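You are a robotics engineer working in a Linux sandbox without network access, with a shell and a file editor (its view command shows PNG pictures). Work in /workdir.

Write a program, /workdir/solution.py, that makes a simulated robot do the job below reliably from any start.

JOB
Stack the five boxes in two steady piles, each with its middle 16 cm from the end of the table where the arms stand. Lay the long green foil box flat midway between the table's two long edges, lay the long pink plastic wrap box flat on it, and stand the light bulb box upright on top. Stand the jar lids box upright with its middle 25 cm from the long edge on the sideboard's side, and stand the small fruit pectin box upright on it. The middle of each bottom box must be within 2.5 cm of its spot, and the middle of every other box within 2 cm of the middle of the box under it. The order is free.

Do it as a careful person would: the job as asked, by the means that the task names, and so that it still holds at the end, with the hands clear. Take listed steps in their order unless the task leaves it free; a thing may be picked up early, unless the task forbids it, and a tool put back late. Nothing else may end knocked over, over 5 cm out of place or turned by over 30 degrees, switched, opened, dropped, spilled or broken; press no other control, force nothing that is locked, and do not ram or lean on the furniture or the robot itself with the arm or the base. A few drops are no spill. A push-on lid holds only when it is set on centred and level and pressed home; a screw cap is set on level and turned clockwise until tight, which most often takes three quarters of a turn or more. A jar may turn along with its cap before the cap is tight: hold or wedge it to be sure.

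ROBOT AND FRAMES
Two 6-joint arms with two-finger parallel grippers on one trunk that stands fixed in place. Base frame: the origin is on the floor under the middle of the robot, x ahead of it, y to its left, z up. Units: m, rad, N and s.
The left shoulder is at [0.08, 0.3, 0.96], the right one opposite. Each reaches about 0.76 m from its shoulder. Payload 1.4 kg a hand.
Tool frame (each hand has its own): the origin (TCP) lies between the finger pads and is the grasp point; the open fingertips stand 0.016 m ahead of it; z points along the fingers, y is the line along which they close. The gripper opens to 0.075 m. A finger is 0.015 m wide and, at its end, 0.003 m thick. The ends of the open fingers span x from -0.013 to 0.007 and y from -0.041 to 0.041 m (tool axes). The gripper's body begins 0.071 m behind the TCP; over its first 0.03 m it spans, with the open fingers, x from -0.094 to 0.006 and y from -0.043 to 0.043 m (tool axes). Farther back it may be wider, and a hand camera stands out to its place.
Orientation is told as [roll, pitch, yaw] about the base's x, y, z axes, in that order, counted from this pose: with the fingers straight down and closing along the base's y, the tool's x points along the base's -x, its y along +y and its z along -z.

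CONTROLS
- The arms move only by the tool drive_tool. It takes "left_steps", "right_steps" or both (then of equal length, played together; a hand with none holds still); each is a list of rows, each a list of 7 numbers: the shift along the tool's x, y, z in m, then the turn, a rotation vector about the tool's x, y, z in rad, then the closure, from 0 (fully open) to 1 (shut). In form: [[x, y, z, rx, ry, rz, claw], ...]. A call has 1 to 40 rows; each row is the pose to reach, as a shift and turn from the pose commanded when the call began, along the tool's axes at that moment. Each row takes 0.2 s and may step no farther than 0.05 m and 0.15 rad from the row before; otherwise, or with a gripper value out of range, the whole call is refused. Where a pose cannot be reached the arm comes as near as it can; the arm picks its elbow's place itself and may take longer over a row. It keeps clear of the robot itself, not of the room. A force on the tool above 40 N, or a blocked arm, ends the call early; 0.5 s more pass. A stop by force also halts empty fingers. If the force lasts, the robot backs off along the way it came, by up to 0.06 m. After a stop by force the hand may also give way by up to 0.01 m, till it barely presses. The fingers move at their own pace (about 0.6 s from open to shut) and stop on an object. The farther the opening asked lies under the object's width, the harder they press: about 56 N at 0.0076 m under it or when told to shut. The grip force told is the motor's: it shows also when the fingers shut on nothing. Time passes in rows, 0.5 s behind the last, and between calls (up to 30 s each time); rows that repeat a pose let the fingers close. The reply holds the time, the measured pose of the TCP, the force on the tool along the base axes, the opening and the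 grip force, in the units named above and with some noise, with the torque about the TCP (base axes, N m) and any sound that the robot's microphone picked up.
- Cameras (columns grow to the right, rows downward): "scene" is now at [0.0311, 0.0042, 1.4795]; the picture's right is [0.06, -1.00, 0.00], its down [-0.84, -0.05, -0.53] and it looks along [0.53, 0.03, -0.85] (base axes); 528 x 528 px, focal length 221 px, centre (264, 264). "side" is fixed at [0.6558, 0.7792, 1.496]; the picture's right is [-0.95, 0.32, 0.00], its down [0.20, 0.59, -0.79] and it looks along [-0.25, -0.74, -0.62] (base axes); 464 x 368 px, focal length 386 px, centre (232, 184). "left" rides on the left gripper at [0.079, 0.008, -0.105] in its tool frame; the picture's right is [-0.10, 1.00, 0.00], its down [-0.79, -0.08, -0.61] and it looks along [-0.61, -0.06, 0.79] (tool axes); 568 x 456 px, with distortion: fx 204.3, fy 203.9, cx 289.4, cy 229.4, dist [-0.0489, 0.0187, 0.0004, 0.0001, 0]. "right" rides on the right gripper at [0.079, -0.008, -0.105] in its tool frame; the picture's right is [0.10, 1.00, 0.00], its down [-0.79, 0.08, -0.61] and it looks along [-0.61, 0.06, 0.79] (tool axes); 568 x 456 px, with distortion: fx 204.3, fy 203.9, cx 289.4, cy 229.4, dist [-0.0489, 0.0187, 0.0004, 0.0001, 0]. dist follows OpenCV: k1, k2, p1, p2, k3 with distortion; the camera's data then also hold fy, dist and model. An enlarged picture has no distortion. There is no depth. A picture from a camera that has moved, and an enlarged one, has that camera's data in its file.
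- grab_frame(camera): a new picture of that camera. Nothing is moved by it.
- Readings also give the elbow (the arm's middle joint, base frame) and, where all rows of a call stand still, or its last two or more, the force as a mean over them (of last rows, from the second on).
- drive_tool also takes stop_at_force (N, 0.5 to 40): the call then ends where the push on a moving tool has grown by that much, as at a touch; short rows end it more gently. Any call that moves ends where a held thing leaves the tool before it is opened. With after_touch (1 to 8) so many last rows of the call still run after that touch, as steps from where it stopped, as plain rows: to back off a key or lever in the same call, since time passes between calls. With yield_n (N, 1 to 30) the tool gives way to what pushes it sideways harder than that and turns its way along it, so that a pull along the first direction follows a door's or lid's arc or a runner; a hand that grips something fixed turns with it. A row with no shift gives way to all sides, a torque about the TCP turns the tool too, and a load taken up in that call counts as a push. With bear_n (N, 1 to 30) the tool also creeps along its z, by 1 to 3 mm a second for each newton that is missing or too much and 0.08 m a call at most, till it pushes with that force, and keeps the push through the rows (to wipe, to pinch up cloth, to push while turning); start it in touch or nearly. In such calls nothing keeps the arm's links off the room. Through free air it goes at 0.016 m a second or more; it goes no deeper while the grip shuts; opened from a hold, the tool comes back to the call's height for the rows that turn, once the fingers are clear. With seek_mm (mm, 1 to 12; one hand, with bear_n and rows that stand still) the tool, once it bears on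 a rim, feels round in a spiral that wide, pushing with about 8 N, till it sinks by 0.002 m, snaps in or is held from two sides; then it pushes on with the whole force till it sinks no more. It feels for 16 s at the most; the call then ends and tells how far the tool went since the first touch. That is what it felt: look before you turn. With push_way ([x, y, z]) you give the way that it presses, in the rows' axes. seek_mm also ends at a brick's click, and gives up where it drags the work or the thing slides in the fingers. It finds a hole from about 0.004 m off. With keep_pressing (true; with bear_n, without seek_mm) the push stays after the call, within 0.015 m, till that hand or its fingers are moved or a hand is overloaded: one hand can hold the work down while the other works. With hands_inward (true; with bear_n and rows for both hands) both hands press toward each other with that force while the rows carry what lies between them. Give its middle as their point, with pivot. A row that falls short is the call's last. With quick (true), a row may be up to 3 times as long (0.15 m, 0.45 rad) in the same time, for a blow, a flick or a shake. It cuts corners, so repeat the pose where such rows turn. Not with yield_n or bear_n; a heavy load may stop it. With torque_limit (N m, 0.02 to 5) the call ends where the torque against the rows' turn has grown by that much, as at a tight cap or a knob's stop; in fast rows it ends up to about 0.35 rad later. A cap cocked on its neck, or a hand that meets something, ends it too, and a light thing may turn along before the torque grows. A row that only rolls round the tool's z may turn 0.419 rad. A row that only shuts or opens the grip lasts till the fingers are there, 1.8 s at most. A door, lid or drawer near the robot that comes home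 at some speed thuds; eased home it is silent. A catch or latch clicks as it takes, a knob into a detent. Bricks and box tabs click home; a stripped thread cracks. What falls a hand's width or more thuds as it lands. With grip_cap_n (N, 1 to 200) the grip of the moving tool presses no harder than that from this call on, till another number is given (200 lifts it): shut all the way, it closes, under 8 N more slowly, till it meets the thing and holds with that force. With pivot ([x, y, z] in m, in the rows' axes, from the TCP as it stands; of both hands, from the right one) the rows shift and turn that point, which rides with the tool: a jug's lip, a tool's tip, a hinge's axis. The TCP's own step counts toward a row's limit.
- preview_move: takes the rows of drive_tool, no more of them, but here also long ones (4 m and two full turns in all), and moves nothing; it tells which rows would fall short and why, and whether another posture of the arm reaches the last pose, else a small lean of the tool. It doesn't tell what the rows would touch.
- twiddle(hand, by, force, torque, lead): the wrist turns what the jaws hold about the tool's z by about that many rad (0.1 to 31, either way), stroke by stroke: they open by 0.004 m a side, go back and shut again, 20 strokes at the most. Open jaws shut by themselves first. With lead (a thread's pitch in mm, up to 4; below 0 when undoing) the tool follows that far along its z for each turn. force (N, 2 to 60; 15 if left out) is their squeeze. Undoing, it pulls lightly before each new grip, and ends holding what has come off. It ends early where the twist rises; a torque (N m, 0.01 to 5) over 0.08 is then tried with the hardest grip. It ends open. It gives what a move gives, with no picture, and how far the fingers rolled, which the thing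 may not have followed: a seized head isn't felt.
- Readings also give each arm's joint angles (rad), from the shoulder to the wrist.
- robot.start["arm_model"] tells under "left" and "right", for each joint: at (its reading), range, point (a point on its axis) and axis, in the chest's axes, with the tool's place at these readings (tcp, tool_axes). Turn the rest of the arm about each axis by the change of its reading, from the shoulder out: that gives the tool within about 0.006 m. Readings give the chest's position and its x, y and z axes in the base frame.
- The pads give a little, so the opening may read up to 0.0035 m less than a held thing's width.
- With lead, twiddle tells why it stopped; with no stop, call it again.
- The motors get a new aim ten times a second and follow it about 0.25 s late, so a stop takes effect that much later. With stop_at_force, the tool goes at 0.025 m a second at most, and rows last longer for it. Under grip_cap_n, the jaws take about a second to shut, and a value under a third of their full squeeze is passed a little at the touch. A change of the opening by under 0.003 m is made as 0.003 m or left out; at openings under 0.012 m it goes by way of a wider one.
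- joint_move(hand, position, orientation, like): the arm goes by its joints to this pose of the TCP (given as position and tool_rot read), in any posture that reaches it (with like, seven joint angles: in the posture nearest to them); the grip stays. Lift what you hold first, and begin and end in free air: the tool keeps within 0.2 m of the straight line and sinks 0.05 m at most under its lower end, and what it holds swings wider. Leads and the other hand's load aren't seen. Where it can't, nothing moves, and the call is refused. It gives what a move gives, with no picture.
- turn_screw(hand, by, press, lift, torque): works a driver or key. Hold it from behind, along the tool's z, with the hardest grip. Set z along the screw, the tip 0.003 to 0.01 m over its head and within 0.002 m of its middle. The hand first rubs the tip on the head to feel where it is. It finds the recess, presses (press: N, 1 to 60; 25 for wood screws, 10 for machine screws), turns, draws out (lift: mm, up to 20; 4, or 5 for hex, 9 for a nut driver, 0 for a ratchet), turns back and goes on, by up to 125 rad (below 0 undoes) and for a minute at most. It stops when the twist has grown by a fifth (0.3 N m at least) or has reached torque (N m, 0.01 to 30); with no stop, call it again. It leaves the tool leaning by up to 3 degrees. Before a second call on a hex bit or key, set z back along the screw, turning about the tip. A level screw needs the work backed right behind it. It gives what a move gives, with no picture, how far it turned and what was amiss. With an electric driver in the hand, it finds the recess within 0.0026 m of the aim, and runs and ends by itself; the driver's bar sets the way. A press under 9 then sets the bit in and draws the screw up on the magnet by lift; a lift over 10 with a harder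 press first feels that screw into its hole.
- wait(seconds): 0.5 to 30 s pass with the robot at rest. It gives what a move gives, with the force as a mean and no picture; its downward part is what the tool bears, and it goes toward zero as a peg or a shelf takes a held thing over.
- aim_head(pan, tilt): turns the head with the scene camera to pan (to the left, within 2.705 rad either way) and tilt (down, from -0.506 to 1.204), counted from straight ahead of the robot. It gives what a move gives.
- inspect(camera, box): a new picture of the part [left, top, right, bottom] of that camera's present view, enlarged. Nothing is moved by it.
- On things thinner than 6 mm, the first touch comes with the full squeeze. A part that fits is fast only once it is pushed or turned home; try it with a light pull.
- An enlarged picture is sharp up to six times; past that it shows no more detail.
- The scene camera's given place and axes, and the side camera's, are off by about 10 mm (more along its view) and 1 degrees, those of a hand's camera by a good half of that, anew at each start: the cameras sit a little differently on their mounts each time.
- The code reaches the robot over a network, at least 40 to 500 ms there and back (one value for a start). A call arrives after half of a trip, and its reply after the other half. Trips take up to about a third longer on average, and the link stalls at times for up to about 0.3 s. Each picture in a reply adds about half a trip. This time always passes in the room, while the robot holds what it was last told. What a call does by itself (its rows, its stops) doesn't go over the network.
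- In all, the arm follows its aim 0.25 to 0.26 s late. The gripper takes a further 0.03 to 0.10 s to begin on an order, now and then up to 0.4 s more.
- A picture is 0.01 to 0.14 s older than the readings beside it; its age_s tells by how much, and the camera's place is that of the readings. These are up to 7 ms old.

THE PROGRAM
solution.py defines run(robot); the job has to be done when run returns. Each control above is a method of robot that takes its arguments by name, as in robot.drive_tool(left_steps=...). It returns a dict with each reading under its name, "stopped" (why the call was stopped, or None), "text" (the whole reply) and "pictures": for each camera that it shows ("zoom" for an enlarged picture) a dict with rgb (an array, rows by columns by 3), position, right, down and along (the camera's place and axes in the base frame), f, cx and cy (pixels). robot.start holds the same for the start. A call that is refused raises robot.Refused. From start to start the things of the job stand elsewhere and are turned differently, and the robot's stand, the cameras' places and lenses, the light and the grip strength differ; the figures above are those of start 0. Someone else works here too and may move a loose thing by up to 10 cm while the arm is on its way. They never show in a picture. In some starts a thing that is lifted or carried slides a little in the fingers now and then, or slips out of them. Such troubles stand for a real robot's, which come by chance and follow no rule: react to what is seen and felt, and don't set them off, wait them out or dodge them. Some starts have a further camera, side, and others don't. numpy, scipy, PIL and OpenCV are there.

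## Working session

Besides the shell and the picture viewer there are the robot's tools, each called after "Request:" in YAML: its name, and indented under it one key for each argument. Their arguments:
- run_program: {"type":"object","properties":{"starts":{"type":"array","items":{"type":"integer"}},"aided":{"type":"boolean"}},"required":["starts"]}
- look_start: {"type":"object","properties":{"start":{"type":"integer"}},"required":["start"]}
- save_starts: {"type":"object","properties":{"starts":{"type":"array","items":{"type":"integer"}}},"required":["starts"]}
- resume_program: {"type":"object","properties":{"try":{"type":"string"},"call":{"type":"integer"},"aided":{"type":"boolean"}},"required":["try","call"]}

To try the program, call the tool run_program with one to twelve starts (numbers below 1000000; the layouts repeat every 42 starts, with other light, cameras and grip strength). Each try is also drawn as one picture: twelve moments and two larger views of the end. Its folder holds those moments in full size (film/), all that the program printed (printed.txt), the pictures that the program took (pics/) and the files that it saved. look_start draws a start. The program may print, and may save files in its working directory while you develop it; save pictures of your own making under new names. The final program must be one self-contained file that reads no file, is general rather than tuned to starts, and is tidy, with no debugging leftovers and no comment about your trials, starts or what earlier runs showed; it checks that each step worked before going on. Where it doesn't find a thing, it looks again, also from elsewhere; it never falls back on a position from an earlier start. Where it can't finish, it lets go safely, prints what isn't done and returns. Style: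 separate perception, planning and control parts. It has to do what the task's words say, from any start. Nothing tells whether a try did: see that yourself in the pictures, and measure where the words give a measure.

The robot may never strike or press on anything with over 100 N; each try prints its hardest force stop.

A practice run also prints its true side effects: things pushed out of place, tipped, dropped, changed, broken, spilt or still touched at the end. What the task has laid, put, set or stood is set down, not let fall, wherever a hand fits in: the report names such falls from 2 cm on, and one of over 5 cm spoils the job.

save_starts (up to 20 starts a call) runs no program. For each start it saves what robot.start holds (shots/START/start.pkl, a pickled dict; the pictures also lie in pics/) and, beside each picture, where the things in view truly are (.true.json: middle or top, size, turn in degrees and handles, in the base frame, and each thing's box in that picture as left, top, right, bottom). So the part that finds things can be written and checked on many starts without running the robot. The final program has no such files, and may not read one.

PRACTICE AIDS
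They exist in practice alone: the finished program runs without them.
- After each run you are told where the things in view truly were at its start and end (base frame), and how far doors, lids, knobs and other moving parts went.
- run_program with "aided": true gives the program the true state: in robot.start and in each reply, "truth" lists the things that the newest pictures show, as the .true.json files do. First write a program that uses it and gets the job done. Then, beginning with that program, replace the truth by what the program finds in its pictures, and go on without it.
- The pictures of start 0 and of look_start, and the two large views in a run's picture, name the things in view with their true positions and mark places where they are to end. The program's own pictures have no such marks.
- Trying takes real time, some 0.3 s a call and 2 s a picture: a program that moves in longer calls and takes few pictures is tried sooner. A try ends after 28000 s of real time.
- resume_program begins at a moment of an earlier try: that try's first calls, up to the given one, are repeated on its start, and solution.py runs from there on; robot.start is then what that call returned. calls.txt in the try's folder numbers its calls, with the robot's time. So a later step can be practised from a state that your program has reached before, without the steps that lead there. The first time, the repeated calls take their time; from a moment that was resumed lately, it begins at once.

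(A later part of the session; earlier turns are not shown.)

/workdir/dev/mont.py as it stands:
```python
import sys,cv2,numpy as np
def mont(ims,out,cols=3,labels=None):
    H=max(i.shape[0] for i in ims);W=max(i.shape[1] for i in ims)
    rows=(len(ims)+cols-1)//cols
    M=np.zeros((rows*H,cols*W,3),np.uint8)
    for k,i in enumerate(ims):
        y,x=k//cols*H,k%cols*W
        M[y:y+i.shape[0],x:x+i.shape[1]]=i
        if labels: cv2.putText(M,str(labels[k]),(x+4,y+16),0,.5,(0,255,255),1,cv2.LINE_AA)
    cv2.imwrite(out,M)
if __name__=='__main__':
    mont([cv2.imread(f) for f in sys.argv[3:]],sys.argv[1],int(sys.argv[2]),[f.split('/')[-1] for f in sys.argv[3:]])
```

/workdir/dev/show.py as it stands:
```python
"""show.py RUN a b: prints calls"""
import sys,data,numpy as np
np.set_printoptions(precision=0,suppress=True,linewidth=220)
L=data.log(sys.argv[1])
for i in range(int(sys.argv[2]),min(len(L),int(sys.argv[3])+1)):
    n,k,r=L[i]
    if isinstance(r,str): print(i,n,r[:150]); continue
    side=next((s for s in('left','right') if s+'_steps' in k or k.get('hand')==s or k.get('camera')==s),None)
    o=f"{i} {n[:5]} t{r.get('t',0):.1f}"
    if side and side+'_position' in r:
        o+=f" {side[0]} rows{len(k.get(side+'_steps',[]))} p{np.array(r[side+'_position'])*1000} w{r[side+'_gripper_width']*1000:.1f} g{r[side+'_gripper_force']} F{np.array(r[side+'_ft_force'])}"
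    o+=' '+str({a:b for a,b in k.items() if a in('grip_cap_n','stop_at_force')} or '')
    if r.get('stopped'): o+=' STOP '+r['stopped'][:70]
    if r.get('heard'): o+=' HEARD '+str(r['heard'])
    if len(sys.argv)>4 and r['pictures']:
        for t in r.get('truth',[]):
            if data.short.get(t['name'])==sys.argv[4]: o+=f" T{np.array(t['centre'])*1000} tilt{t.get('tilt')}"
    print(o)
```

Request:
run_program:
  starts: [19,61,54,55,56,57,58,60,62,63,65,66]
  aided: true

```text
start 19: the program ran to its end; ended at 444 s after 274 calls; force stops 0; side effects: placemat was pushed out of place; picture: runs/022_start19/film.png
truly, at the start (base frame, m): box of aluminum foil middle [0.434, -0.073, 0.786], turned 90.0 degrees; box of plastic wrap middle [0.511, 0.106, 0.785], turned 90.0 degrees; box of light bulbs middle [0.489, 0.488, 0.817], turned 90.0 degrees; box of jar lids middle [0.451, -0.286, 0.805], turned 90.0 degrees; box of fruit pectin middle [0.349, -0.3, 0.81], turned 180.0 degrees; woven placemat middle [0.768, -0.2, 0.762], its own corners [[0.983, -0.357, 0.763], [0.985, -0.056, 0.763], [0.564, -0.047, 0.764], [0.56, -0.349, 0.763]], 100% lying open; woven placemat middle [0.769, 0.4, 0.762], its own corners [[0.984, 0.242, 0.762], [0.987, 0.542, 0.762], [0.564, 0.551, 0.762], [0.561, 0.251, 0.764]], 100% lying open
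truly, at the end (base frame, m): box of aluminum foil middle [0.471, 0.094, 0.787], turned 89.0 degrees; box of plastic wrap middle [0.472, 0.093, 0.837], turned 90.0 degrees; box of light bulbs middle [0.469, 0.093, 0.92], turned 0.0 degrees; box of jar lids middle [0.455, -0.131, 0.807], turned 0.0 degrees; box of fruit pectin middle [0.453, -0.131, 0.902], turned -180.0 degrees
[dev] cloth {'foil': 'left'} 37.76
[dev] cloth {'foil': 'left'} 0.0
[dev] cloth {'wrap': 'left'} 0.0
Both piles stand.
[dev] real 665s cpu 70s sim 443s calls 274 pics 129

start 61: the program ran to its end; ended at 434 s after 273 calls; force stops 0; side effects: none; picture: runs/022_start61/film.png
truly, at the start (base frame, m): box of aluminum foil middle [0.434, -0.073, 0.786], turned 90.0 degrees; dining table top [1.15, 0.1, 0.76], turned 90.0 degrees; box of plastic wrap middle [0.511, 0.106, 0.785], turned 90.0 degrees; box of light bulbs middle [0.489, 0.488, 0.817], turned 90.0 degrees; box of jar lids middle [0.451, -0.286, 0.805], turned 90.0 degrees; box of fruit pectin middle [0.349, -0.3, 0.81], turned 180.0 degrees; woven placemat middle [0.768, -0.2, 0.762], its own corners [[0.983, -0.357, 0.763], [0.985, -0.056, 0.763], [0.564, -0.047, 0.764], [0.56, -0.349, 0.763]], 100% lying open; woven placemat middle [0.769, 0.4, 0.762], its own corners [[0.984, 0.242, 0.762], [0.987, 0.542, 0.762], [0.564, 0.551, 0.762], [0.561, 0.251, 0.764]], 100% lying open
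truly, at the end (base frame, m): box of aluminum foil middle [0.461, 0.099, 0.785], turned 90.0 degrees; dining table top [1.15, 0.1, 0.76], turned 90.0 degrees; box of plastic wrap middle [0.464, 0.098, 0.835], turned 90.0 degrees; box of light bulbs middle [0.463, 0.097, 0.917], turned 0.0 degrees; box of jar lids middle [0.463, -0.13, 0.805], turned 0.0 degrees; box of fruit pectin middle [0.463, -0.128, 0.9], turned -179.0 degrees
[dev] cloth {'foil': 'left'} 42.08
[dev] cloth {'foil': 'left'} 0.0
[dev] cloth {'wrap': 'left'} 0.0
Both piles stand.
[dev] real 597s cpu 72s sim 434s calls 273 pics 129

start 54: the program ran to its end; ended at 507 s after 278 calls; force stops 0; side effects: none; picture: runs/022_start54/film.png
truly, at the start (base frame, m): box of aluminum foil middle [0.559, 0.062, 0.785], turned 90.0 degrees; box of plastic wrap middle [0.411, 0.212, 0.785], turned 90.0 degrees; box of light bulbs middle [0.468, 0.371, 0.817], turned 90.0 degrees; box of jar lids middle [0.525, -0.263, 0.805], turned 90.0 degrees; box of fruit pectin middle [0.367, -0.263, 0.81], turned 180.0 degrees; woven placemat middle [0.769, 0.4, 0.762], its own corners [[0.984, 0.242, 0.762], [0.987, 0.542, 0.762], [0.564, 0.551, 0.762], [0.561, 0.251, 0.764]], 100% lying open; woven placemat middle [0.769, -0.2, 0.762], its own corners [[0.984, -0.358, 0.763], [0.987, -0.057, 0.763], [0.564, -0.049, 0.762], [0.561, -0.349, 0.763]], 100% lying open
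truly, at the end (base frame, m): box of aluminum foil middle [0.458, 0.101, 0.785], turned 91.0 degrees; box of plastic wrap middle [0.459, 0.099, 0.835], turned 91.0 degrees; box of light bulbs middle [0.458, 0.099, 0.917], turned -179.0 degrees; box of jar lids middle [0.462, -0.128, 0.805], turned 0.0 degrees; box of fruit pectin middle [0.46, -0.127, 0.9], turned -180.0 degrees
Planning anew: the foil box does not rest in its place.
[dev] cloth {'lids': 'right'} 0.0
Planning anew: the bulbs box has been moved.
Planning anew: the bulbs box has slid too far in the fingers.
Both piles stand.
[dev] real 653s cpu 78s sim 506s calls 278 pics 134

start 55: the program ran to its end; ended at 767 s after 335 calls; force stops 0; side effects: none; picture: runs/022_start55/film.png
truly, at the start (base frame, m): box of aluminum foil middle [0.527, 0.049, 0.785], turned 90.0 degrees; box of plastic wrap middle [0.57, 0.119, 0.785], turned 90.0 degrees; box of light bulbs middle [0.447, 0.399, 0.817], turned 90.0 degrees; box of jar lids middle [0.515, -0.258, 0.805], turned 90.0 degrees; box of fruit pectin middle [0.349, -0.167, 0.81], turned 180.0 degrees; woven placemat middle [0.769, -0.25, 0.762], its own corners [[0.984, -0.408, 0.763], [0.987, -0.107, 0.763], [0.564, -0.099, 0.762], [0.561, -0.399, 0.763]], 100% lying open; woven placemat middle [0.769, 0.35, 0.762], its own corners [[0.984, 0.192, 0.762], [0.987, 0.492, 0.762], [0.564, 0.501, 0.762], [0.561, 0.201, 0.764]], 100% lying open
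truly, at the end (base frame, m): box of aluminum foil middle [0.46, 0.049, 0.785], turned 90.0 degrees; box of plastic wrap middle [0.476, 0.063, 0.835], turned -91.0 degrees; box of light bulbs middle [0.447, 0.399, 0.817], turned 90.0 degrees; box of jar lids middle [0.464, -0.181, 0.805], turned 0.0 degrees; box of fruit pectin middle [0.463, -0.182, 0.9], turned -180.0 degrees
Planning anew: the wrap box has slid too far in the fingers.
[dev] cloth {'wrap': 'left'} 0.0
Planning anew: the wrap box slipped out of the fingers.
Planning anew: there is no room for the fingers at the wrap box.
Planning anew: the wrap box slipped out of the fingers.
[dev] cloth {'lids': 'right'} 0.0
Not in place: foil, wrap, bulbs.
[dev] real 947s cpu 226s sim 766s calls 335 pics 154

start 56: the program ran to its end; ended at 379 s after 222 calls; force stops 0; side effects: none; picture: runs/022_start56/film.png
truly, at the start (base frame, m): box of aluminum foil middle [0.583, 0.006, 0.785], turned 90.0 degrees; dining table top [1.2, 0.1, 0.76], turned 90.0 degrees; box of plastic wrap middle [0.536, 0.207, 0.785], turned 90.0 degrees; box of light bulbs middle [0.467, 0.422, 0.817], turned 90.0 degrees; box of jar lids middle [0.496, -0.232, 0.805], turned 90.0 degrees; box of fruit pectin middle [0.419, -0.302, 0.81], turned 180.0 degrees
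truly, at the end (base frame, m): box of aluminum foil middle [0.511, 0.099, 0.785], turned 90.0 degrees; box of plastic wrap middle [0.514, 0.099, 0.835], turned 90.0 degrees; box of light bulbs middle [0.515, 0.098, 0.917], turned 0.0 degrees; box of jar lids middle [0.509, -0.13, 0.805], turned 1.0 degrees; box of fruit pectin middle [0.508, -0.13, 0.9], turned -179.0 degrees
[dev] cloth {'foil': 'left'} 0.16
[dev] cloth {'wrap': 'left'} 0.0
Both piles stand.
[dev] real 476s cpu 59s sim 378s calls 222 pics 108

start 57: the program ran to its end; ended at 473 s after 262 calls; force stops 0; side effects: none; picture: runs/022_start57/film.png
truly, at the start (base frame, m): box of aluminum foil middle [0.46, -0.032, 0.786], turned 91.0 degrees; box of plastic wrap middle [0.482, 0.164, 0.785], turned 90.0 degrees; box of light bulbs middle [0.417, 0.414, 0.817], turned 90.0 degrees; box of jar lids middle [0.532, -0.304, 0.805], turned 90.0 degrees; box of fruit pectin middle [0.449, -0.28, 0.81], turned 180.0 degrees
truly, at the end (base frame, m): box of aluminum foil middle [0.51, 0.099, 0.785], turned 90.0 degrees; box of plastic wrap middle [0.511, 0.098, 0.835], turned 90.0 degrees; box of light bulbs middle [0.511, 0.097, 0.917], turned 0.0 degrees; box of jar lids middle [0.512, -0.13, 0.805], turned 180.0 degrees; box of fruit pectin middle [0.513, -0.13, 0.9], turned -180.0 degrees
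[dev] cloth {'foil': 'left'} 0.0
[dev] cloth {'wrap': 'left'} 0.0
Both piles stand.
[dev] real 598s cpu 71s sim 472s calls 262 pics 125

start 58: the program ran to its end; ended at 543 s after 288 calls; force stops 0; side effects: none; picture: runs/022_start58/film.png
truly, at the start (base frame, m): box of aluminum foil middle [0.522, -0.009, 0.785], turned 90.0 degrees; box of plastic wrap middle [0.467, 0.087, 0.785], turned 90.0 degrees; box of light bulbs middle [0.422, 0.453, 0.817], turned 90.0 degrees; box of jar lids middle [0.564, -0.283, 0.805], turned 90.0 degrees; box of fruit pectin middle [0.417, -0.288, 0.81], turned 180.0 degrees
truly, at the end (base frame, m): box of aluminum foil middle [0.512, 0.099, 0.785], turned 90.0 degrees; box of plastic wrap middle [0.513, 0.098, 0.835], turned 89.0 degrees; box of light bulbs middle [0.513, 0.096, 0.917], turned -1.0 degrees; box of jar lids middle [0.509, -0.13, 0.805], turned -180.0 degrees; box of fruit pectin middle [0.51, -0.129, 0.9], turned -180.0 degrees
Planning anew: there is no room for the fingers at the wrap box.
[dev] cloth {'foil': 'left'} 0.0
[dev] cloth {'wrap': 'left'} 0.0
[dev] cloth {'lids': 'right'} 0.0
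Both piles stand.
[dev] real 656s cpu 70s sim 542s calls 288 pics 136

start 60: the program ran to its end; ended at 440 s after 261 calls; force stops 0; side effects: none; picture: runs/022_start60/film.png
truly, at the start (base frame, m): box of aluminum foil middle [0.485, 0.017, 0.787], turned 92.0 degrees; box of plastic wrap middle [0.53, 0.199, 0.785], turned 90.0 degrees; box of light bulbs middle [0.4, 0.454, 0.817], turned 90.0 degrees; box of jar lids middle [0.454, -0.173, 0.805], turned 90.0 degrees; box of fruit pectin middle [0.366, -0.191, 0.81], turned 180.0 degrees; woven placemat middle [0.769, -0.15, 0.762], its own corners [[0.984, -0.308, 0.763], [0.987, -0.007, 0.763], [0.564, 0.001, 0.762], [0.561, -0.299, 0.763]], 100% lying open; woven placemat middle [0.769, 0.45, 0.762], its own corners [[0.984, 0.292, 0.762], [0.987, 0.592, 0.762], [0.564, 0.601, 0.762], [0.561, 0.301, 0.764]], 100% lying open
truly, at the end (base frame, m): box of aluminum foil middle [0.459, 0.149, 0.785], turned 90.0 degrees; box of plastic wrap middle [0.457, 0.149, 0.835], turned 90.0 degrees; box of light bulbs middle [0.458, 0.148, 0.917], turned 0.0 degrees; box of jar lids middle [0.462, -0.08, 0.805], turned 0.0 degrees; box of fruit pectin middle [0.459, -0.081, 0.9], turned -180.0 degrees
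[dev] cloth {'foil': 'left'} 0.48000000000000004
[dev] cloth {'wrap': 'left'} 0.0
Both piles stand.
[dev] real 586s cpu 70s sim 438s calls 261 pics 126

start 62: the program ran to its end; ended at 600 s after 308 calls; force stops 0; side effects: none; picture: runs/022_start62/film.png
truly, at the start (base frame, m): box of aluminum foil middle [0.586, 0.001, 0.785], turned 90.0 degrees; dining table top [1.2, 0.1, 0.76], turned 90.0 degrees; box of plastic wrap middle [0.589, 0.124, 0.785], turned 90.0 degrees; box of light bulbs middle [0.491, 0.474, 0.817], turned 90.0 degrees; box of jar lids middle [0.558, -0.273, 0.805], turned 90.0 degrees; box of fruit pectin middle [0.385, -0.266, 0.81], turned 180.0 degrees
truly, at the end (base frame, m): box of aluminum foil middle [0.494, 0.098, 0.785], turned 91.0 degrees; box of plastic wrap middle [0.494, 0.098, 0.835], turned 91.0 degrees; box of light bulbs middle [0.494, 0.099, 0.917], turned 1.0 degrees; box of jar lids middle [0.509, -0.13, 0.805], turned 0.0 degrees; box of fruit pectin middle [0.508, -0.129, 0.9], turned -179.0 degrees
[dev] cloth {'foil': 'left'} 0.0
Planning anew: the foil box does not rest in its place.
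[dev] cloth {'wrap': 'left'} 0.0
[dev] cloth {'lids': 'right'} 0.0
Planning anew: the pectin box has slid too far in the fingers.
Both piles stand.
[dev] real 726s cpu 80s sim 598s calls 308 pics 142

start 63: the program ran to its end; ended at 663 s after 324 calls; force stops 0; side effects: none; picture: runs/022_start63/film.png
truly, at the start (base frame, m): box of aluminum foil middle [0.642, -0.116, 0.788], turned 91.0 degrees; box of plastic wrap middle [0.582, 0.16, 0.785], turned 90.0 degrees; box of light bulbs middle [0.617, 0.365, 0.817], turned 90.0 degrees; box of jar lids middle [0.58, -0.311, 0.805], turned 90.0 degrees; box of fruit pectin middle [0.493, -0.242, 0.81], turned 180.0 degrees
truly, at the end (base frame, m): box of aluminum foil middle [0.563, 0.104, 0.785], turned 89.0 degrees; box of plastic wrap middle [0.564, 0.104, 0.835], turned 89.0 degrees; box of light bulbs middle [0.567, 0.102, 0.917], turned 0.0 degrees; box of jar lids middle [0.558, -0.131, 0.805], turned -180.0 degrees; box of fruit pectin middle [0.557, -0.13, 0.9], turned -179.0 degrees
[dev] cloth {'foil': 'right'} 0.0
Planning anew: the foil box does not rest in its place.
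[dev] cloth {'bulbs': 'left'} 0.0
Both piles stand.
[dev] real 779s cpu 91s sim 662s calls 324 pics 148

start 65: the program ran to its end; ended at 589 s after 329 calls; force stops 0; side effects: none; picture: runs/022_start65/film.png
truly, at the start (base frame, m): box of aluminum foil middle [0.506, -0.034, 0.787], turned 94.0 degrees; box of plastic wrap middle [0.573, 0.189, 0.785], turned 90.0 degrees; box of light bulbs middle [0.457, 0.441, 0.817], turned 90.0 degrees; box of jar lids middle [0.496, -0.213, 0.805], turned 90.0 degrees; box of fruit pectin middle [0.33, -0.265, 0.81], turned 180.0 degrees; woven placemat middle [0.769, -0.2, 0.762], its own corners [[0.984, -0.358, 0.763], [0.987, -0.057, 0.763], [0.565, -0.049, 0.762], [0.561, -0.349, 0.763]], 100% lying open; woven placemat middle [0.769, 0.4, 0.762], its own corners [[0.984, 0.242, 0.762], [0.987, 0.542, 0.762], [0.564, 0.551, 0.762], [0.561, 0.251, 0.764]], 100% lying open
truly, at the end (base frame, m): box of aluminum foil middle [0.46, 0.099, 0.785], turned 90.0 degrees; box of plastic wrap middle [0.459, 0.1, 0.835], turned 90.0 degrees; box of light bulbs middle [0.458, 0.099, 0.917], turned 0.0 degrees; box of jar lids middle [0.46, -0.128, 0.805], turned 0.0 degrees; box of fruit pectin middle [0.458, -0.126, 0.9], turned -180.0 degrees
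[dev] cloth {'foil': 'left'} 0.0
Planning anew: the foil box is not where it was.
Planning anew: the foil box is not where it was.
Planning anew: there is no room for the fingers at the wrap box.
Both piles stand.
[dev] real 771s cpu 97s sim 588s calls 329 pics 156

start 66: the program ran to its end; ended at 546 s after 321 calls; force stops 0; side effects: none; picture: runs/022_start66/film.png
truly, at the start (base frame, m): box of aluminum foil middle [0.633, -0.084, 0.788], turned 88.0 degrees; box of plastic wrap middle [0.517, 0.151, 0.785], turned 90.0 degrees; box of light bulbs middle [0.62, 0.419, 0.817], turned 90.0 degrees; box of jar lids middle [0.593, -0.274, 0.805], turned 90.0 degrees; box of fruit pectin middle [0.455, -0.213, 0.81], turned 180.0 degrees
truly, at the end (base frame, m): box of aluminum foil middle [0.562, 0.102, 0.785], turned 90.0 degrees; box of plastic wrap middle [0.564, 0.102, 0.835], turned 90.0 degrees; box of light bulbs middle [0.565, 0.098, 0.917], turned -1.0 degrees; box of jar lids middle [0.563, -0.127, 0.805], turned 0.0 degrees; box of fruit pectin middle [0.561, -0.125, 0.9], turned 180.0 degrees
[dev] cloth {'foil': 'right'} 0.0
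[dev] cloth {'wrap': 'left'} 0.0
[dev] cloth {'bulbs': 'left'} 0.0
Planning anew: the bulbs box has been moved.
Both piles stand.
[dev] real 709s cpu 79s sim 545s calls 321 pics 147
```

```bash
cd /workdir/dev; export OMP_NUM_THREADS=1 OPENBLAS_NUM_THREADS=1; cat > mt.py <<'EOF'
import sys,data,numpy as np
np.set_printoptions(precision=0,suppress=True,linewidth=220)
L=data.log(sys.argv[1])
for i in range(int(sys.argv[2]),int(sys.argv[3])):
    n,k,r=L[i]; o=f"{i} {n[:5]} t{r['t']:.1f}"
    if 'left_position' in r: o+=f" p{np.array(r['left_position'])*1000} rot{np.degrees(r['left_tool_rot'])}"
    if r['pictures']:
      for t in r.get('truth',[]):
        if t['name']=='woven placemat' and t['centre'][0]<1 and t['centre'][1]<.1: o+=f" corner {np.array(t['own_corners'][2])*1000} mid {np.array(t['centre'])*1000}"
        if 'foil' in t['name']: o+=f" foil {np.array(t['centre'])*1000} tilt {t['tilt']} yaw {t['yaw']}"
    print(o)
EOF
grep -n wait ../runs/022_start19/calls.txt ../runs/022_start61/calls.txt; python3 mt.py 022_start19 76 104;  python3 mt.py 022_start61 86 108 | grep -v "drive"
```

```text
../runs/022_start19/calls.txt:98:98 177.8 s wait
../runs/022_start61/calls.txt:96:96 172.6 s waitTraceback (most recent call last):
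  File "/workdir/dev/mt.py", line 5, in <module>
    n,k,r=L[i]; o=f"{i} {n[:5]} t{r['t']:.1f}"
                                  ~^^^^^
KeyError: 't'
Traceback (most recent call last):
  File "/workdir/dev/mt.py", line 5, in <module>
    n,k,r=L[i]; o=f"{i} {n[:5]} t{r['t']:.1f}"
                                  ~^^^^^
KeyError: 't'
```

```bash
cd /workdir/dev; export OMP_NUM_THREADS=1 OPENBLAS_NUM_THREADS=1; (timeout 570 python3 replay.py 022_start55 40 > /tmp/r55.txt 2>&1 &  (timeout 280 python3 replay.py 022_start62 40 125 > /tmp/r62.txt 2>&1; timeout 280 python3 replay.py 022_start54 40 100 > /tmp/r54.txt 2>&1) & wait); cut -c1-170 /tmp/r55.txt | head -150
```

```text
44 l f393/90 w497/100
47 l f367/88 w508/100
47 s f292/100 w238/96
48 feel miss [-0. -2.  0.] 0.2deg F [-9.  4.  1.]
49 l f198/81 w392/96
54 l f207/100 w*385/100[-10.   9.   1.]t1/1
54 s f292/100 p78/100 w*244/97[-9.  8.  1.]t0/1
Planning anew: the wrap box has slid too far in the fingers.
56 l f207/100 w*384/100[-9.  8.  1.]t0/1
56 s f292/100 p78/100 w*236/96[-9.  8.  1.]t0/1
57 feel miss [ 1. -0.  4.] 0.3deg F [ 8. -3.  1.] gap 2.2
62 l f208/81 w453/100
67 s t884/70 f141/100 l224/94 p213/87 b314/95 w156/90
68 s f505/100 p77/100 w590/84
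== 68 wrap left tilt 20 off 0 open 64 cost 1.9 from [563. 126. 784.] to [481. 177. 785.]
73 l f389/83 w504/100
76 l f379/85 w513/100
76 s f288/100 w235/94
77 feel miss [ 0.  1. -0.] 0.1deg F [-9.  3.  0.]
78 l f190/89 w365/99
83 l f185/100 w*294/100[-9.  9.  0.]t0/0
83 s f288/100 p78/100 w*231/92[-9.  8.  0.]t0/0
86 l f416/99 w*296/100[-8.  8. -0.]t0/1
86 s f344/100 b96/77 w*233/100[-9.  8. -1.]t0/1
88 l f401/100 w*296/100[-9.  8. -1.]t0/0
89 feel miss [ 1. -1.  6.] 0.4deg F [ 2. -1.  2.] gap 2.2
93 l f386/98 w*297/100[-9.  7. -1.]t0/0
93 s f351/100 b78/92 w*227/100[-8.  7. -1.]t0/0
96 l f342/100 w405/41[-9.  7. -3.]t0/0
101 s t886/72 f141/100 l224/98 p214/90 b315/97 w178/93
102 s f505/100 p77/100 w846/96
== 102 foil left tilt 15 off 0 open 70 cost 0.2 from [519.  57. 784.] to [452.  57. 785.]
107 l f515/100 l183/100 w475/86
110 l f541/100 l70/100 w426/100
110 s f127/100 l75/100 p509/99 w317/100
112 feel miss [ 1. -0.  1.] 0.2deg F [-7.  4.  0.]
113 l f336/100 w355/99
118 l w419/97 f*268/100[-9.  7. -1.]t0/0
118 s l98/96 p502/99 w259/100 f*119/100[-8.  7. -1.]t0/0
121 l l126/95 w415/98 f*268/100[-8.  6. -2.]t0/0
121 s l88/96 p476/99 w262/98 f*108/100[-8.  6. -2.]t0/0
124 l l105/100 w411/99 f*268/100[-7.  7. -2.]t0/0
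125 feel miss [1. 0. 5.] 0.2deg F [-3.  2.  2.] gap 0.7
129 l l101/100 w398/98 f*268/100[-8.  7. -3.]t0/0
129 s l71/100 p486/99 w245/100 f*108/79[-8.  7. -3.]t0/0
132 l l101/100 w350/99 f346/100
137 s t886/74 l225/97 p214/90 b314/95 w178/93 f151/100
138 s p102/100 w799/93 f509/78
== 138 wrap left tilt 5 off 0 open 70 cost 0.6 from [483. 178. 783.] to [452.  58. 833.]
142 l b273/50[-10.   7.  -0.]t1/0 w550/100 f481/100
145 l b149/35[-10.   7.  -0.]t1/0 w596/100 f438/100
145 s b74/79 w299/98 f374/75
146 feel miss [-2.  1. -1.] 0.3deg F [-3.  1.  1.]
147 l w385/100 f368/97
152 l b68/12[-10.   7.  -0.]t1/0 f434/97 w*240/100[-8.  8. -1.]t0/1
152 s b47/42[-10.   7.  -0.]t1/0 f367/78 w*249/100[-8.  8. -1.]t0/1
[dev] cloth {'wrap': 'left'} 0.0
156 STOP stopped in row 12 (left hand): the held thing left the tool; the commanded pose is now the measured one None
Planning anew: the wrap box slipped out of the fingers.
162 s t886/75 l225/94 p214/90 b314/97 f151/100
163 find scene ['wrap'] (False,) [] -> {'wrap': array([458., 151., 785.])}
== 163 wrap left tilt 5 off 0 open 75 cost 0.6 from [458. 151. 785.] to [452.  57. 833.]
167 l l93/100 b263/54[-10.   7.  -0.]t1/0 f510/99 w557/100
170 l b174/71 f486/57 w569/3[-70.  38.  -0.]t0/90
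170 s b44/90 f367/86 w288/6[-70.  38.  -0.]t0/90
171 find scene ['wrap'] (False,) ['near'] -> {'wrap': array([519., 121., 785.])}
Planning anew: there is no room for the fingers at the wrap box.
175 s t886/76 l225/94 p214/90 b315/95 f151/100 w149/100
176 s f467/100 w622/86
== 176 wrap left tilt 10 off 0 open 60 cost 3.2 from [519. 121. 785.] to [452.  57. 833.]
181 l b51/68 f379/89 w547/100
185 l f388/77 w553/100
185 s p79/100 f308/84 w178/99
188 feel miss [-2.  2.  1.] 0.5deg F [-2. -0.  1.]
189 l f175/100 w333/93
194 l f210/100 w*261/100[-9.  9. -1.]t0/90
194 s p78/100 f312/79 w*218/97[-9.  9. -1.]t0/90
195 STOP stopped in row 11 (left hand): the held thing left the tool; the commanded pose is now the measured one None
Planning anew: the wrap box slipped out of the fingers.
201 s t886/72 l225/97 p214/90 b315/97 f152/16[-8.  8. -1.]t0/0
202 s p119/100 f505/12[-8.  8. -1.]t0/0
204 find scene ['foil', 'wrap'] (False,) [] -> {'wrap': array([512.,  77., 786.])}
204 find scene ['foil'] (True,) [] -> {}
204 find scene ['foil'] (False,) [] -> {}
205 find scene ['foil'] (False,) [] -> {}
205 find scene ['foil'] (True,) [] -> {}
205 find scene ['foil'] (False,) [] -> {}
206 find scene ['foil'] (False,) [] -> {}
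206 find scene ['foil'] (True,) [] -> {}
206 find scene ['foil'] (False,) [] -> {}
207 find scene ['foil'] (False,) [] -> {}
207 find scene ['foil'] (True,) [] -> {}
207 find scene ['foil'] (False,) [] -> {}
209 find left ['foil'] (False,) [] -> {}
209 find left ['foil'] (True,) [] -> {}
209 find left ['foil'] (False,) [] -> {}
211 find left ['foil'] (False,) [] -> {}
211 find left ['foil'] (True,) [] -> {}
211 find left ['foil'] (False,) [] -> {}
213 find left ['foil'] (False,) [] -> {}
213 find left ['foil'] (True,) [] -> {}
213 find left ['foil'] (False,) [] -> {}
217 find right ['foil'] (False,) [] -> {}
217 find right ['foil'] (True,) [] -> {}
217 find right ['foil'] (False,) [] -> {}
219 find right ['foil'] (False,) [] -> {}
219 find right ['foil'] (True,) [] -> {}
219 find right ['foil'] (False,) [] -> {}
221 find right ['foil'] (False,) [] -> {}
221 find right ['foil'] (True,) [] -> {}
221 find right ['foil'] (False,) [] -> {}
== 223 lids right tilt 0 off 0 open 65 cost 0.6 from [ 508. -249.  805.] to [ 453. -172.  805.]
228 r l343/80 p387/76
231 r l423/82 p362/73
231 s l394/100 p642/99
232 feel miss [-0. -1. -0.] 0.4deg F [3. 1. 1.]
233 r l429/71 p547/81
238 r p572/77 l*327/100[-8.  9. -0.]t1/0
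238 s p626/99 l*293/100[-8.  9. -0.]t1/0
[dev] cloth {'lids': 'right'} 0.0
244 r p310/49[-7.  8. -1.]t0/0 w268/6[ 36.  14. -49.]t2/90 l*327/100[-9.  9.  0.]t1/1
244 s p573/100 l*152/100[-8.  8.  1.]t1/1
244 find scene ['wrap'] (False,) ['near'] -> {}
244 find scene ['wrap'] (True,) ['near'] -> {}
246 r p289/48[-7.  8. -1.]t0/0 w257/7[ 36.  14. -49.]t2/90 l*327/100[-8.  8. -0.]t0/1
247 feel miss [2. 0. 7.] 0.6deg F [ 3. -0.  2.] gap 2.8
251 r p258/57 w250/7[ 36.  14. -49.]t2/90 l*330/99[-7.  8. -2.]t0/0
251 s p568/100 l*145/100[-8.  8. -1.]t0/0
251 find scene ['wrap'] (False,) ['near'] -> {}
251 find scene ['wrap'] (True,) ['near'] -> {}
254 r p260/44[-7.  8. -1.]t0/0 w231/7[ 36.  14. -49.]t2/90 l428/88
259 s t886/73 p189/92 b315/95 w151/94 l190/90
260 s p728/100 l743/98
260 find scene ['foil'] (False,) [] -> {}
260 find scene ['foil'] (True,) [] -> {}
260 find scene ['foil'] (False,) [] -> {}
261 find scene ['foil'] (False,) [] -> {}
261 find scene ['foil'] (True,) [] -> {}
261 find scene ['foil'] (False,) [] -> {}
262 find scene ['foil'] (False,) [] -> {}
262 find scene ['foil'] (True,) [] -> {}
262 find scene ['foil'] (False,) [] -> {}
263 find scene ['foil'] (False,) [] -> {}
263 find scene ['foil'] (True,) [] -> {}
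263 find scene ['foil'] (False,) [] -> {}
265 find left ['foil'] (False,) [] -> {}
265 find left ['foil'] (True,) [] -> {}
265 find left ['foil'] (False,) [] -> {}
267 find left ['foil'] (False,) [] -> {}
267 find left ['foil'] (True,) [] -> {}
```

```bash
cd /workdir/dev; sed -i "s/t{r\['t'\]:.1f}/t{r.get('t',0):.1f}/" mt.py; python3 mt.py 022_start19 84 110;  python3 mt.py 022_start61 86 106 | grep -v "drive"; python3 show.py 022_start55 150 202 wrap | cut -c1-150
```

```text
84 inspe t0.0 foil [434. -73. 786.] tilt 1 yaw 90.0 corner [564. -47. 764.] mid [ 768. -200.  762.]
85 drive t148.1 p[418. -82. 851.] rot[ -2. -18.   2.]
86 drive t151.4 p[435. -86. 801.] rot[ -3. -18.   2.]
87 grab_ t0.0 foil [434. -73. 786.] tilt 1 yaw 90.0 corner [564. -47. 764.] mid [ 768. -200.  762.]
88 drive t155.0 p[435. -84. 795.] rot[ -2. -18.   2.]
89 drive t156.2 p[435. -84. 795.] rot[ -2. -18.   2.]
90 drive t158.6 p[436. -84. 815.] rot[ -2. -18.   2.]
91 grab_ t0.0 foil [435. -74. 805.] tilt 0 yaw 90.0 corner [565. -48. 784.] mid [ 768. -200.  763.]
92 inspe t0.0 foil [435. -74. 805.] tilt 0 yaw 90.0 corner [565. -48. 784.] mid [ 768. -200.  763.]
93 inspe t0.0 foil [435. -75. 806.] tilt 0 yaw 90.0 corner [565. -48. 784.] mid [ 768. -200.  763.]
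94 drive t162.0 p[418. -76. 812.] rot[ -2. -18.   2.]
95 inspe t0.0 foil [419. -64. 803.] tilt 0 yaw 90.0 corner [549. -38. 781.] mid [ 752. -190.  763.]
96 drive t164.0 p[433. -85. 821.] rot[ -2. -18.   2.]
97 drive t167.2 p[432. -84. 847.] rot[ -3. -29.   3.]
98 wait t177.8 p[432. -85. 847.] rot[ -3. -29.   3.]
99 drive t180.8 p[436. -85. 821.] rot[ -2. -18.   2.]
100 grab_ t0.0 foil [435. -76. 813.] tilt 1 yaw 90.0 corner [566. -50. 792.] mid [ 751. -189.  763.]
101 inspe t0.0 foil [435. -76. 813.] tilt 1 yaw 90.0 corner [566. -50. 792.] mid [ 751. -189.  763.]
102 inspe t0.0 foil [435. -76. 813.] tilt 1 yaw 90.0 corner [566. -50. 792.] mid [ 751. -189.  763.]
103 drive t184.3 p[418. -77. 816.] rot[ -2. -18.   2.]
104 inspe t0.0 foil [419. -65. 806.] tilt 1 yaw 90.0 corner [550. -39. 786.] mid [ 750. -189.  762.]
105 drive t188.0 p[461.  90. 812.] rot[ -2. -17.   1.]
106 grab_ t0.0 foil [458.  96. 807.] tilt 1 yaw 89.0 corner [589. 120. 783.] mid [724. -87. 763.]
107 inspe t0.0 foil [458.  96. 807.] tilt 1 yaw 89.0 corner [589. 120. 783.] mid [724. -87. 763.]
108 drive t191.0 p[462.  92. 805.] rot[ -1. -18.   1.]
109 drive t192.4 p[463.  92. 804.] rot[ -1. -17.   1.]
89 grab_ t0.0 foil [434. -72. 803.] tilt 0 yaw 90.0 corner [564. -46. 781.] mid [ 767. -199.  763.]
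90 inspe t0.0 foil [434. -72. 804.] tilt 0 yaw 90.0 corner [564. -46. 781.] mid [ 767. -199.  763.]
91 inspe t0.0 foil [434. -72. 804.] tilt 0 yaw 90.0 corner [564. -46. 781.] mid [ 767. -199.  763.]
93 inspe t0.0 foil [419. -62. 802.] tilt 0 yaw 90.0 corner [549. -36. 779.] mid [ 752. -189.  762.]
96 wait t172.6 p[431. -82. 849.] rot[ -3. -28.   3.]
98 grab_ t0.0 foil [435. -74. 809.] tilt 1 yaw 90.0 corner [546. -35. 762.] mid [ 749. -187.  762.]
99 inspe t0.0 foil [435. -74. 809.] tilt 1 yaw 90.0 corner [546. -35. 762.] mid [ 749. -187.  762.]
100 inspe t0.0 foil [435. -74. 809.] tilt 1 yaw 90.0 corner [546. -35. 762.] mid [ 749. -187.  762.]
102 inspe t0.0 foil [418. -63. 805.] tilt 0 yaw 90.0 corner [546. -35. 762.] mid [ 749. -187.  762.]
104 grab_ t0.0 foil [459. 100. 806.] tilt 1 yaw 90.0 corner [546. -35. 762.] mid [ 749. -187.  762.]
105 inspe t0.0 foil [459. 100. 806.] tilt 1 yaw 90.0 corner [546. -35. 762.] mid [ 749. -187.  762.]
150 drive t263.7 l rows9 p[489. 170. 808.] w49.8 g30.1 F[-0.  1. -4.] 
151 grab_ t0.0  T[490. 171. 806.] tilt1
152 inspe t0.0  T[490. 171. 806.] tilt1
153 inspe t0.0  T[491. 171. 806.] tilt1
154 drive t267.8 l rows6 p[470. 162. 806.] w49.8 g30.0 F[ 7. -1. -3.] 
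155 inspe t0.0  T[471. 165. 804.] tilt1
156 drive t272.4 l rows13 p[460.  58. 883.] w0.0 g14.4 F[ 2. -1.  0.]  STOP stopped in row 12 (left hand): the held thing left the tool; the comma
157 drive t274.6 l rows1 p[460.  56. 884.] w61.6 g0.0 F[-0.  0. -1.] 
158 drive t278.1 l rows14 p[451.  56. 954.] w61.6 g0.0 F[-2.  0. -2.] 
159 drive t281.8 l rows15 p[ 435.  349. 1007.] w61.6 g0.2 F[6. 1. 2.] 
160 drive t285.5 l rows15 p[ 200.  520. 1038.] w61.6 g0.0 F[3. 3. 2.] 
161 joint t286.4 l rows0 p[ 200.  520. 1039.] w61.6 g0.0 F[-1. -4. -4.] 
162 inspe t0.0  T[467. 144. 785.] tilt90
163 inspe t0.0  T[467. 144. 785.] tilt90
164 inspe t0.0  T[467. 144. 785.] tilt90
165 drive t290.1 l rows1 p[ 201.  520. 1039.] w74.6 g0.0 F[-1. -1. -1.] 
166 drive t295.9 l rows25 p[460. 142. 898.] w74.6 g0.0 F[-5.  2.  0.] 
167 grab_ t0.0  T[467. 144. 785.] tilt90
168 drive t299.6 l rows11 p[460. 140. 844.] w74.6 g0.0 F[ 4. -1.  2.] 
169 grab_ t0.0  T[528. 113. 785.] tilt90
170 inspe t0.0  T[528. 113. 785.] tilt90
171 inspe t0.0  T[528. 113. 785.] tilt90
172 drive t307.4 l rows17 p[400. 364. 992.] w74.6 g0.0 F[4. 1. 0.] 
173 drive t311.5 l rows17 p[ 201.  520. 1040.] w74.6 g0.0 F[-3. -2. -2.] 
174 joint t312.4 l rows0 p[ 200.  521. 1040.] w74.6 g0.2 F[1. 2. 2.] 
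175 inspe t0.0  T[528. 113. 785.] tilt90
176 inspe t0.0  T[528. 113. 785.] tilt90
177 inspe t0.0  T[528. 113. 785.] tilt90
178 drive t315.7 l rows1 p[ 200.  521. 1039.] w60.7 g0.1 F[1. 2. 2.] 
179 drive t319.5 l rows15 p[447. 391. 981.] w60.7 g0.1 F[-5. -0. -1.] 
180 drive t323.2 l rows15 p[511. 110. 897.] w60.7 g0.1 F[-5.  2. -1.] 
181 grab_ t0.0  T[528. 113. 785.] tilt90
182 drive t326.9 l rows11 p[515. 110. 842.] w60.7 g0.0 F[-7.  3. -0.] 
183 drive t328.5 l rows5 p[520. 109. 847.] w60.7 g0.2 F[-8.  2. -3.] 
184 grab_ t0.0  T[528. 113. 785.] tilt90
185 inspe t0.0  T[528. 113. 785.] tilt90
186 drive t331.2 l rows3 p[516. 111. 843.] w60.7 g0.1 F[ 6. -3.  1.] 
187 drive t332.7 l rows3 p[518. 110. 848.] w60.7 g0.0 F[-10.   2.  -2.] 
188 drive t336.4 l rows12 p[525. 113. 793.] w60.7 g0.0 F[-2. -0.  1.] {'stop_at_force': 18}
189 grab_ t0.0  T[528. 113. 785.] tilt90
190 drive t339.8 l rows3 p[526. 112. 792.] w50.1 g5.3 F[-1. -0.  2.] {'grip_cap_n': 7}
191 drive t341.1 l rows3 p[526. 112. 792.] w49.8 g29.3 F[-1.  0.  1.] {'grip_cap_n': 35}
192 drive t343.8 l rows10 p[526. 113. 816.] w49.8 g30.2 F[-0. -1. -3.] 
193 grab_ t0.0  T[528. 114. 806.] tilt90
194 inspe t0.0  T[528. 114. 807.] tilt90
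195 drive t348.7 l rows11 p[461.  46. 890.] w11.4 g0.1 F[ 1. -0.  0.]  STOP stopped in row 11 (left hand): the held thing left the tool; the comma
196 drive t350.8 l rows1 p[461.  46. 891.] w61.9 g0.0 F[-0. -1. -0.] 
197 drive t354.1 l rows13 p[446.  48. 961.] w61.9 g0.1 F[-5.  4. -4.] 
198 drive t357.9 l rows15 p[ 434.  345. 1011.] w61.9 g0.1 F[7. 0. 3.] 
199 drive t361.6 l rows15 p[ 200.  520. 1038.] w61.9 g0.0 F[2. 5. 3.] 
200 joint t362.5 l rows0 p[ 199.  519. 1038.] w61.9 g0.0 F[-0. -2. -2.] 
201 inspe t0.0  T[476.  63. 835.] tilt90
202 inspe t0.0  T[476.  63. 835.] tilt90
```

View /workdir/runs/022_start55/film.png

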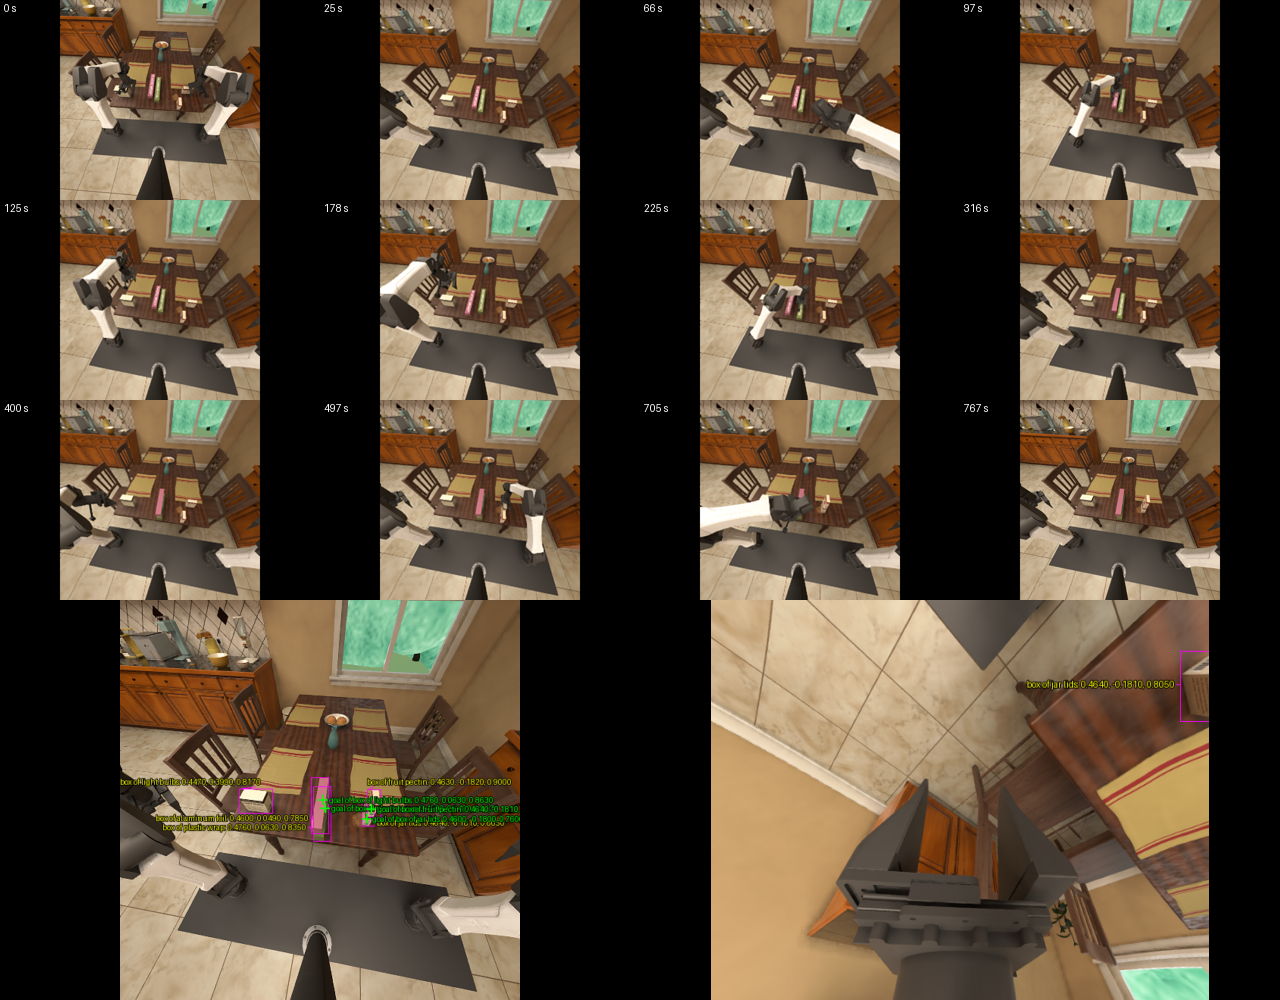

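```bash
cd /workdir/dev; grep -B14 -A8 "does not rest" /tmp/r62.txt | cut -c1-150; echo; grep -B14 -A8 "does not rest" /tmp/r54.txt | cut -c1-150
```

```text
77 l f491/100 l461/100 w363/91
80 l f482/100 l329/100 w284/76
80 s f71/100 p116/100 l249/97 w64/100
83 feel miss [-0.  0.  4.] 0.3deg F [-7.  4.  1.]
84 l f351/100 l70/100 w224/85
89 l l98/100 w231/44[-5. -5. -1.]t0/0 f*319/100[-7. -5. -0.]t0/0
89 s p127/100 l269/97 f*85/100[-6. -5. -0.]t0/0
[dev] cloth {'foil': 'left'} 0.0
95 l l126/95 w461/62 f*385/100[ 8. -6. -2.]t1/0
95 s w241/100 f*50/27[ 8. -6. -2.]t1/0
98 l l159/91 w447/88 f*385/100[ 8. -6. -1.]t1/1
102 feel miss [2. 0. 6.] 0.8deg F [-6.  2.  1.] gap 2.2
106 l l163/87 w437/97 f*353/50[-17.  -3. -28.]t19/0
106 s w213/100 f*73/97[-17.  -3. -27.]t19/0
Planning anew: the foil box does not rest in its place.
108 l l158/90 w426/97 f*376/100[ 1. -4. -2.]t0/0
108 s w229/100 f*78/97[-5. -4. -2.]t0/0
110 feel miss [ 1. -1.  4.] 0.5deg F [-0.  1. -0.] gap 3.6
115 l l142/96 w381/97 f442/100
120 s t863/72 p229/99 b319/95 l232/98 w186/93 f162/100
121 s w822/98 f629/92
== 121 wrap left tilt 10 off 0 open 70 cost 0.7 from [496. 215. 783.] to [488.  93. 834.]
125 l b330/89 w543/100 f503/100

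== 40 foil left tilt 20 off 0 open 75 cost 0.4 from [560.  50. 785.] to [462.  90. 785.]
45 l f516/100 l116/100 w370/96
49 l f508/100 w316/100
49 s f122/100 w414/97
53 feel miss [ 2. -1.  5.] 0.6deg F [ 2. -3. -0.]
54 l f422/100 w239/93
59 l w265/94 f*365/100[  1. -12.   1.]t0/0
59 s w320/97 f*112/100[  1. -12.   1.]t0/0
62 l l90/100 w445/98 f*364/92[  2. -10.  -1.]t0/0
62 s w449/97 f*133/98[ 2. -9. -1.]t0/0
65 l l91/100 w436/100 f*354/100[ 3. -9. -1.]t0/0
66 feel miss [0. 0. 5.] 0.3deg F [ 2. -0.  3.] gap 1.1
70 l l69/100 w414/81 f*362/51[ -1.  -7. -26.]t12/0
70 s w439/97 f*133/95[ -1.  -6. -26.]t11/0
Planning anew: the foil box does not rest in its place.
72 l l69/100 w415/81 f*364/100[ 1. -9. -1.]t0/0
72 s w465/97 f*139/73[ 3. -8. -1.]t0/0
74 feel miss [1. 0. 4.] 0.4deg F [0. 0. 1.] gap 2.0
79 l l50/100 w358/99 f407/100
84 s t933/76 p228/100 l234/98 b314/97 w200/88 f164/100
85 s b279/100 w919/97 f792/94
== 85 wrap left tilt 0 off 0 open 75 cost 0.6 from [416. 204. 785.] to [460.  92. 835.]
89 l l108/100 b743/81 w594/100 f563/98
```

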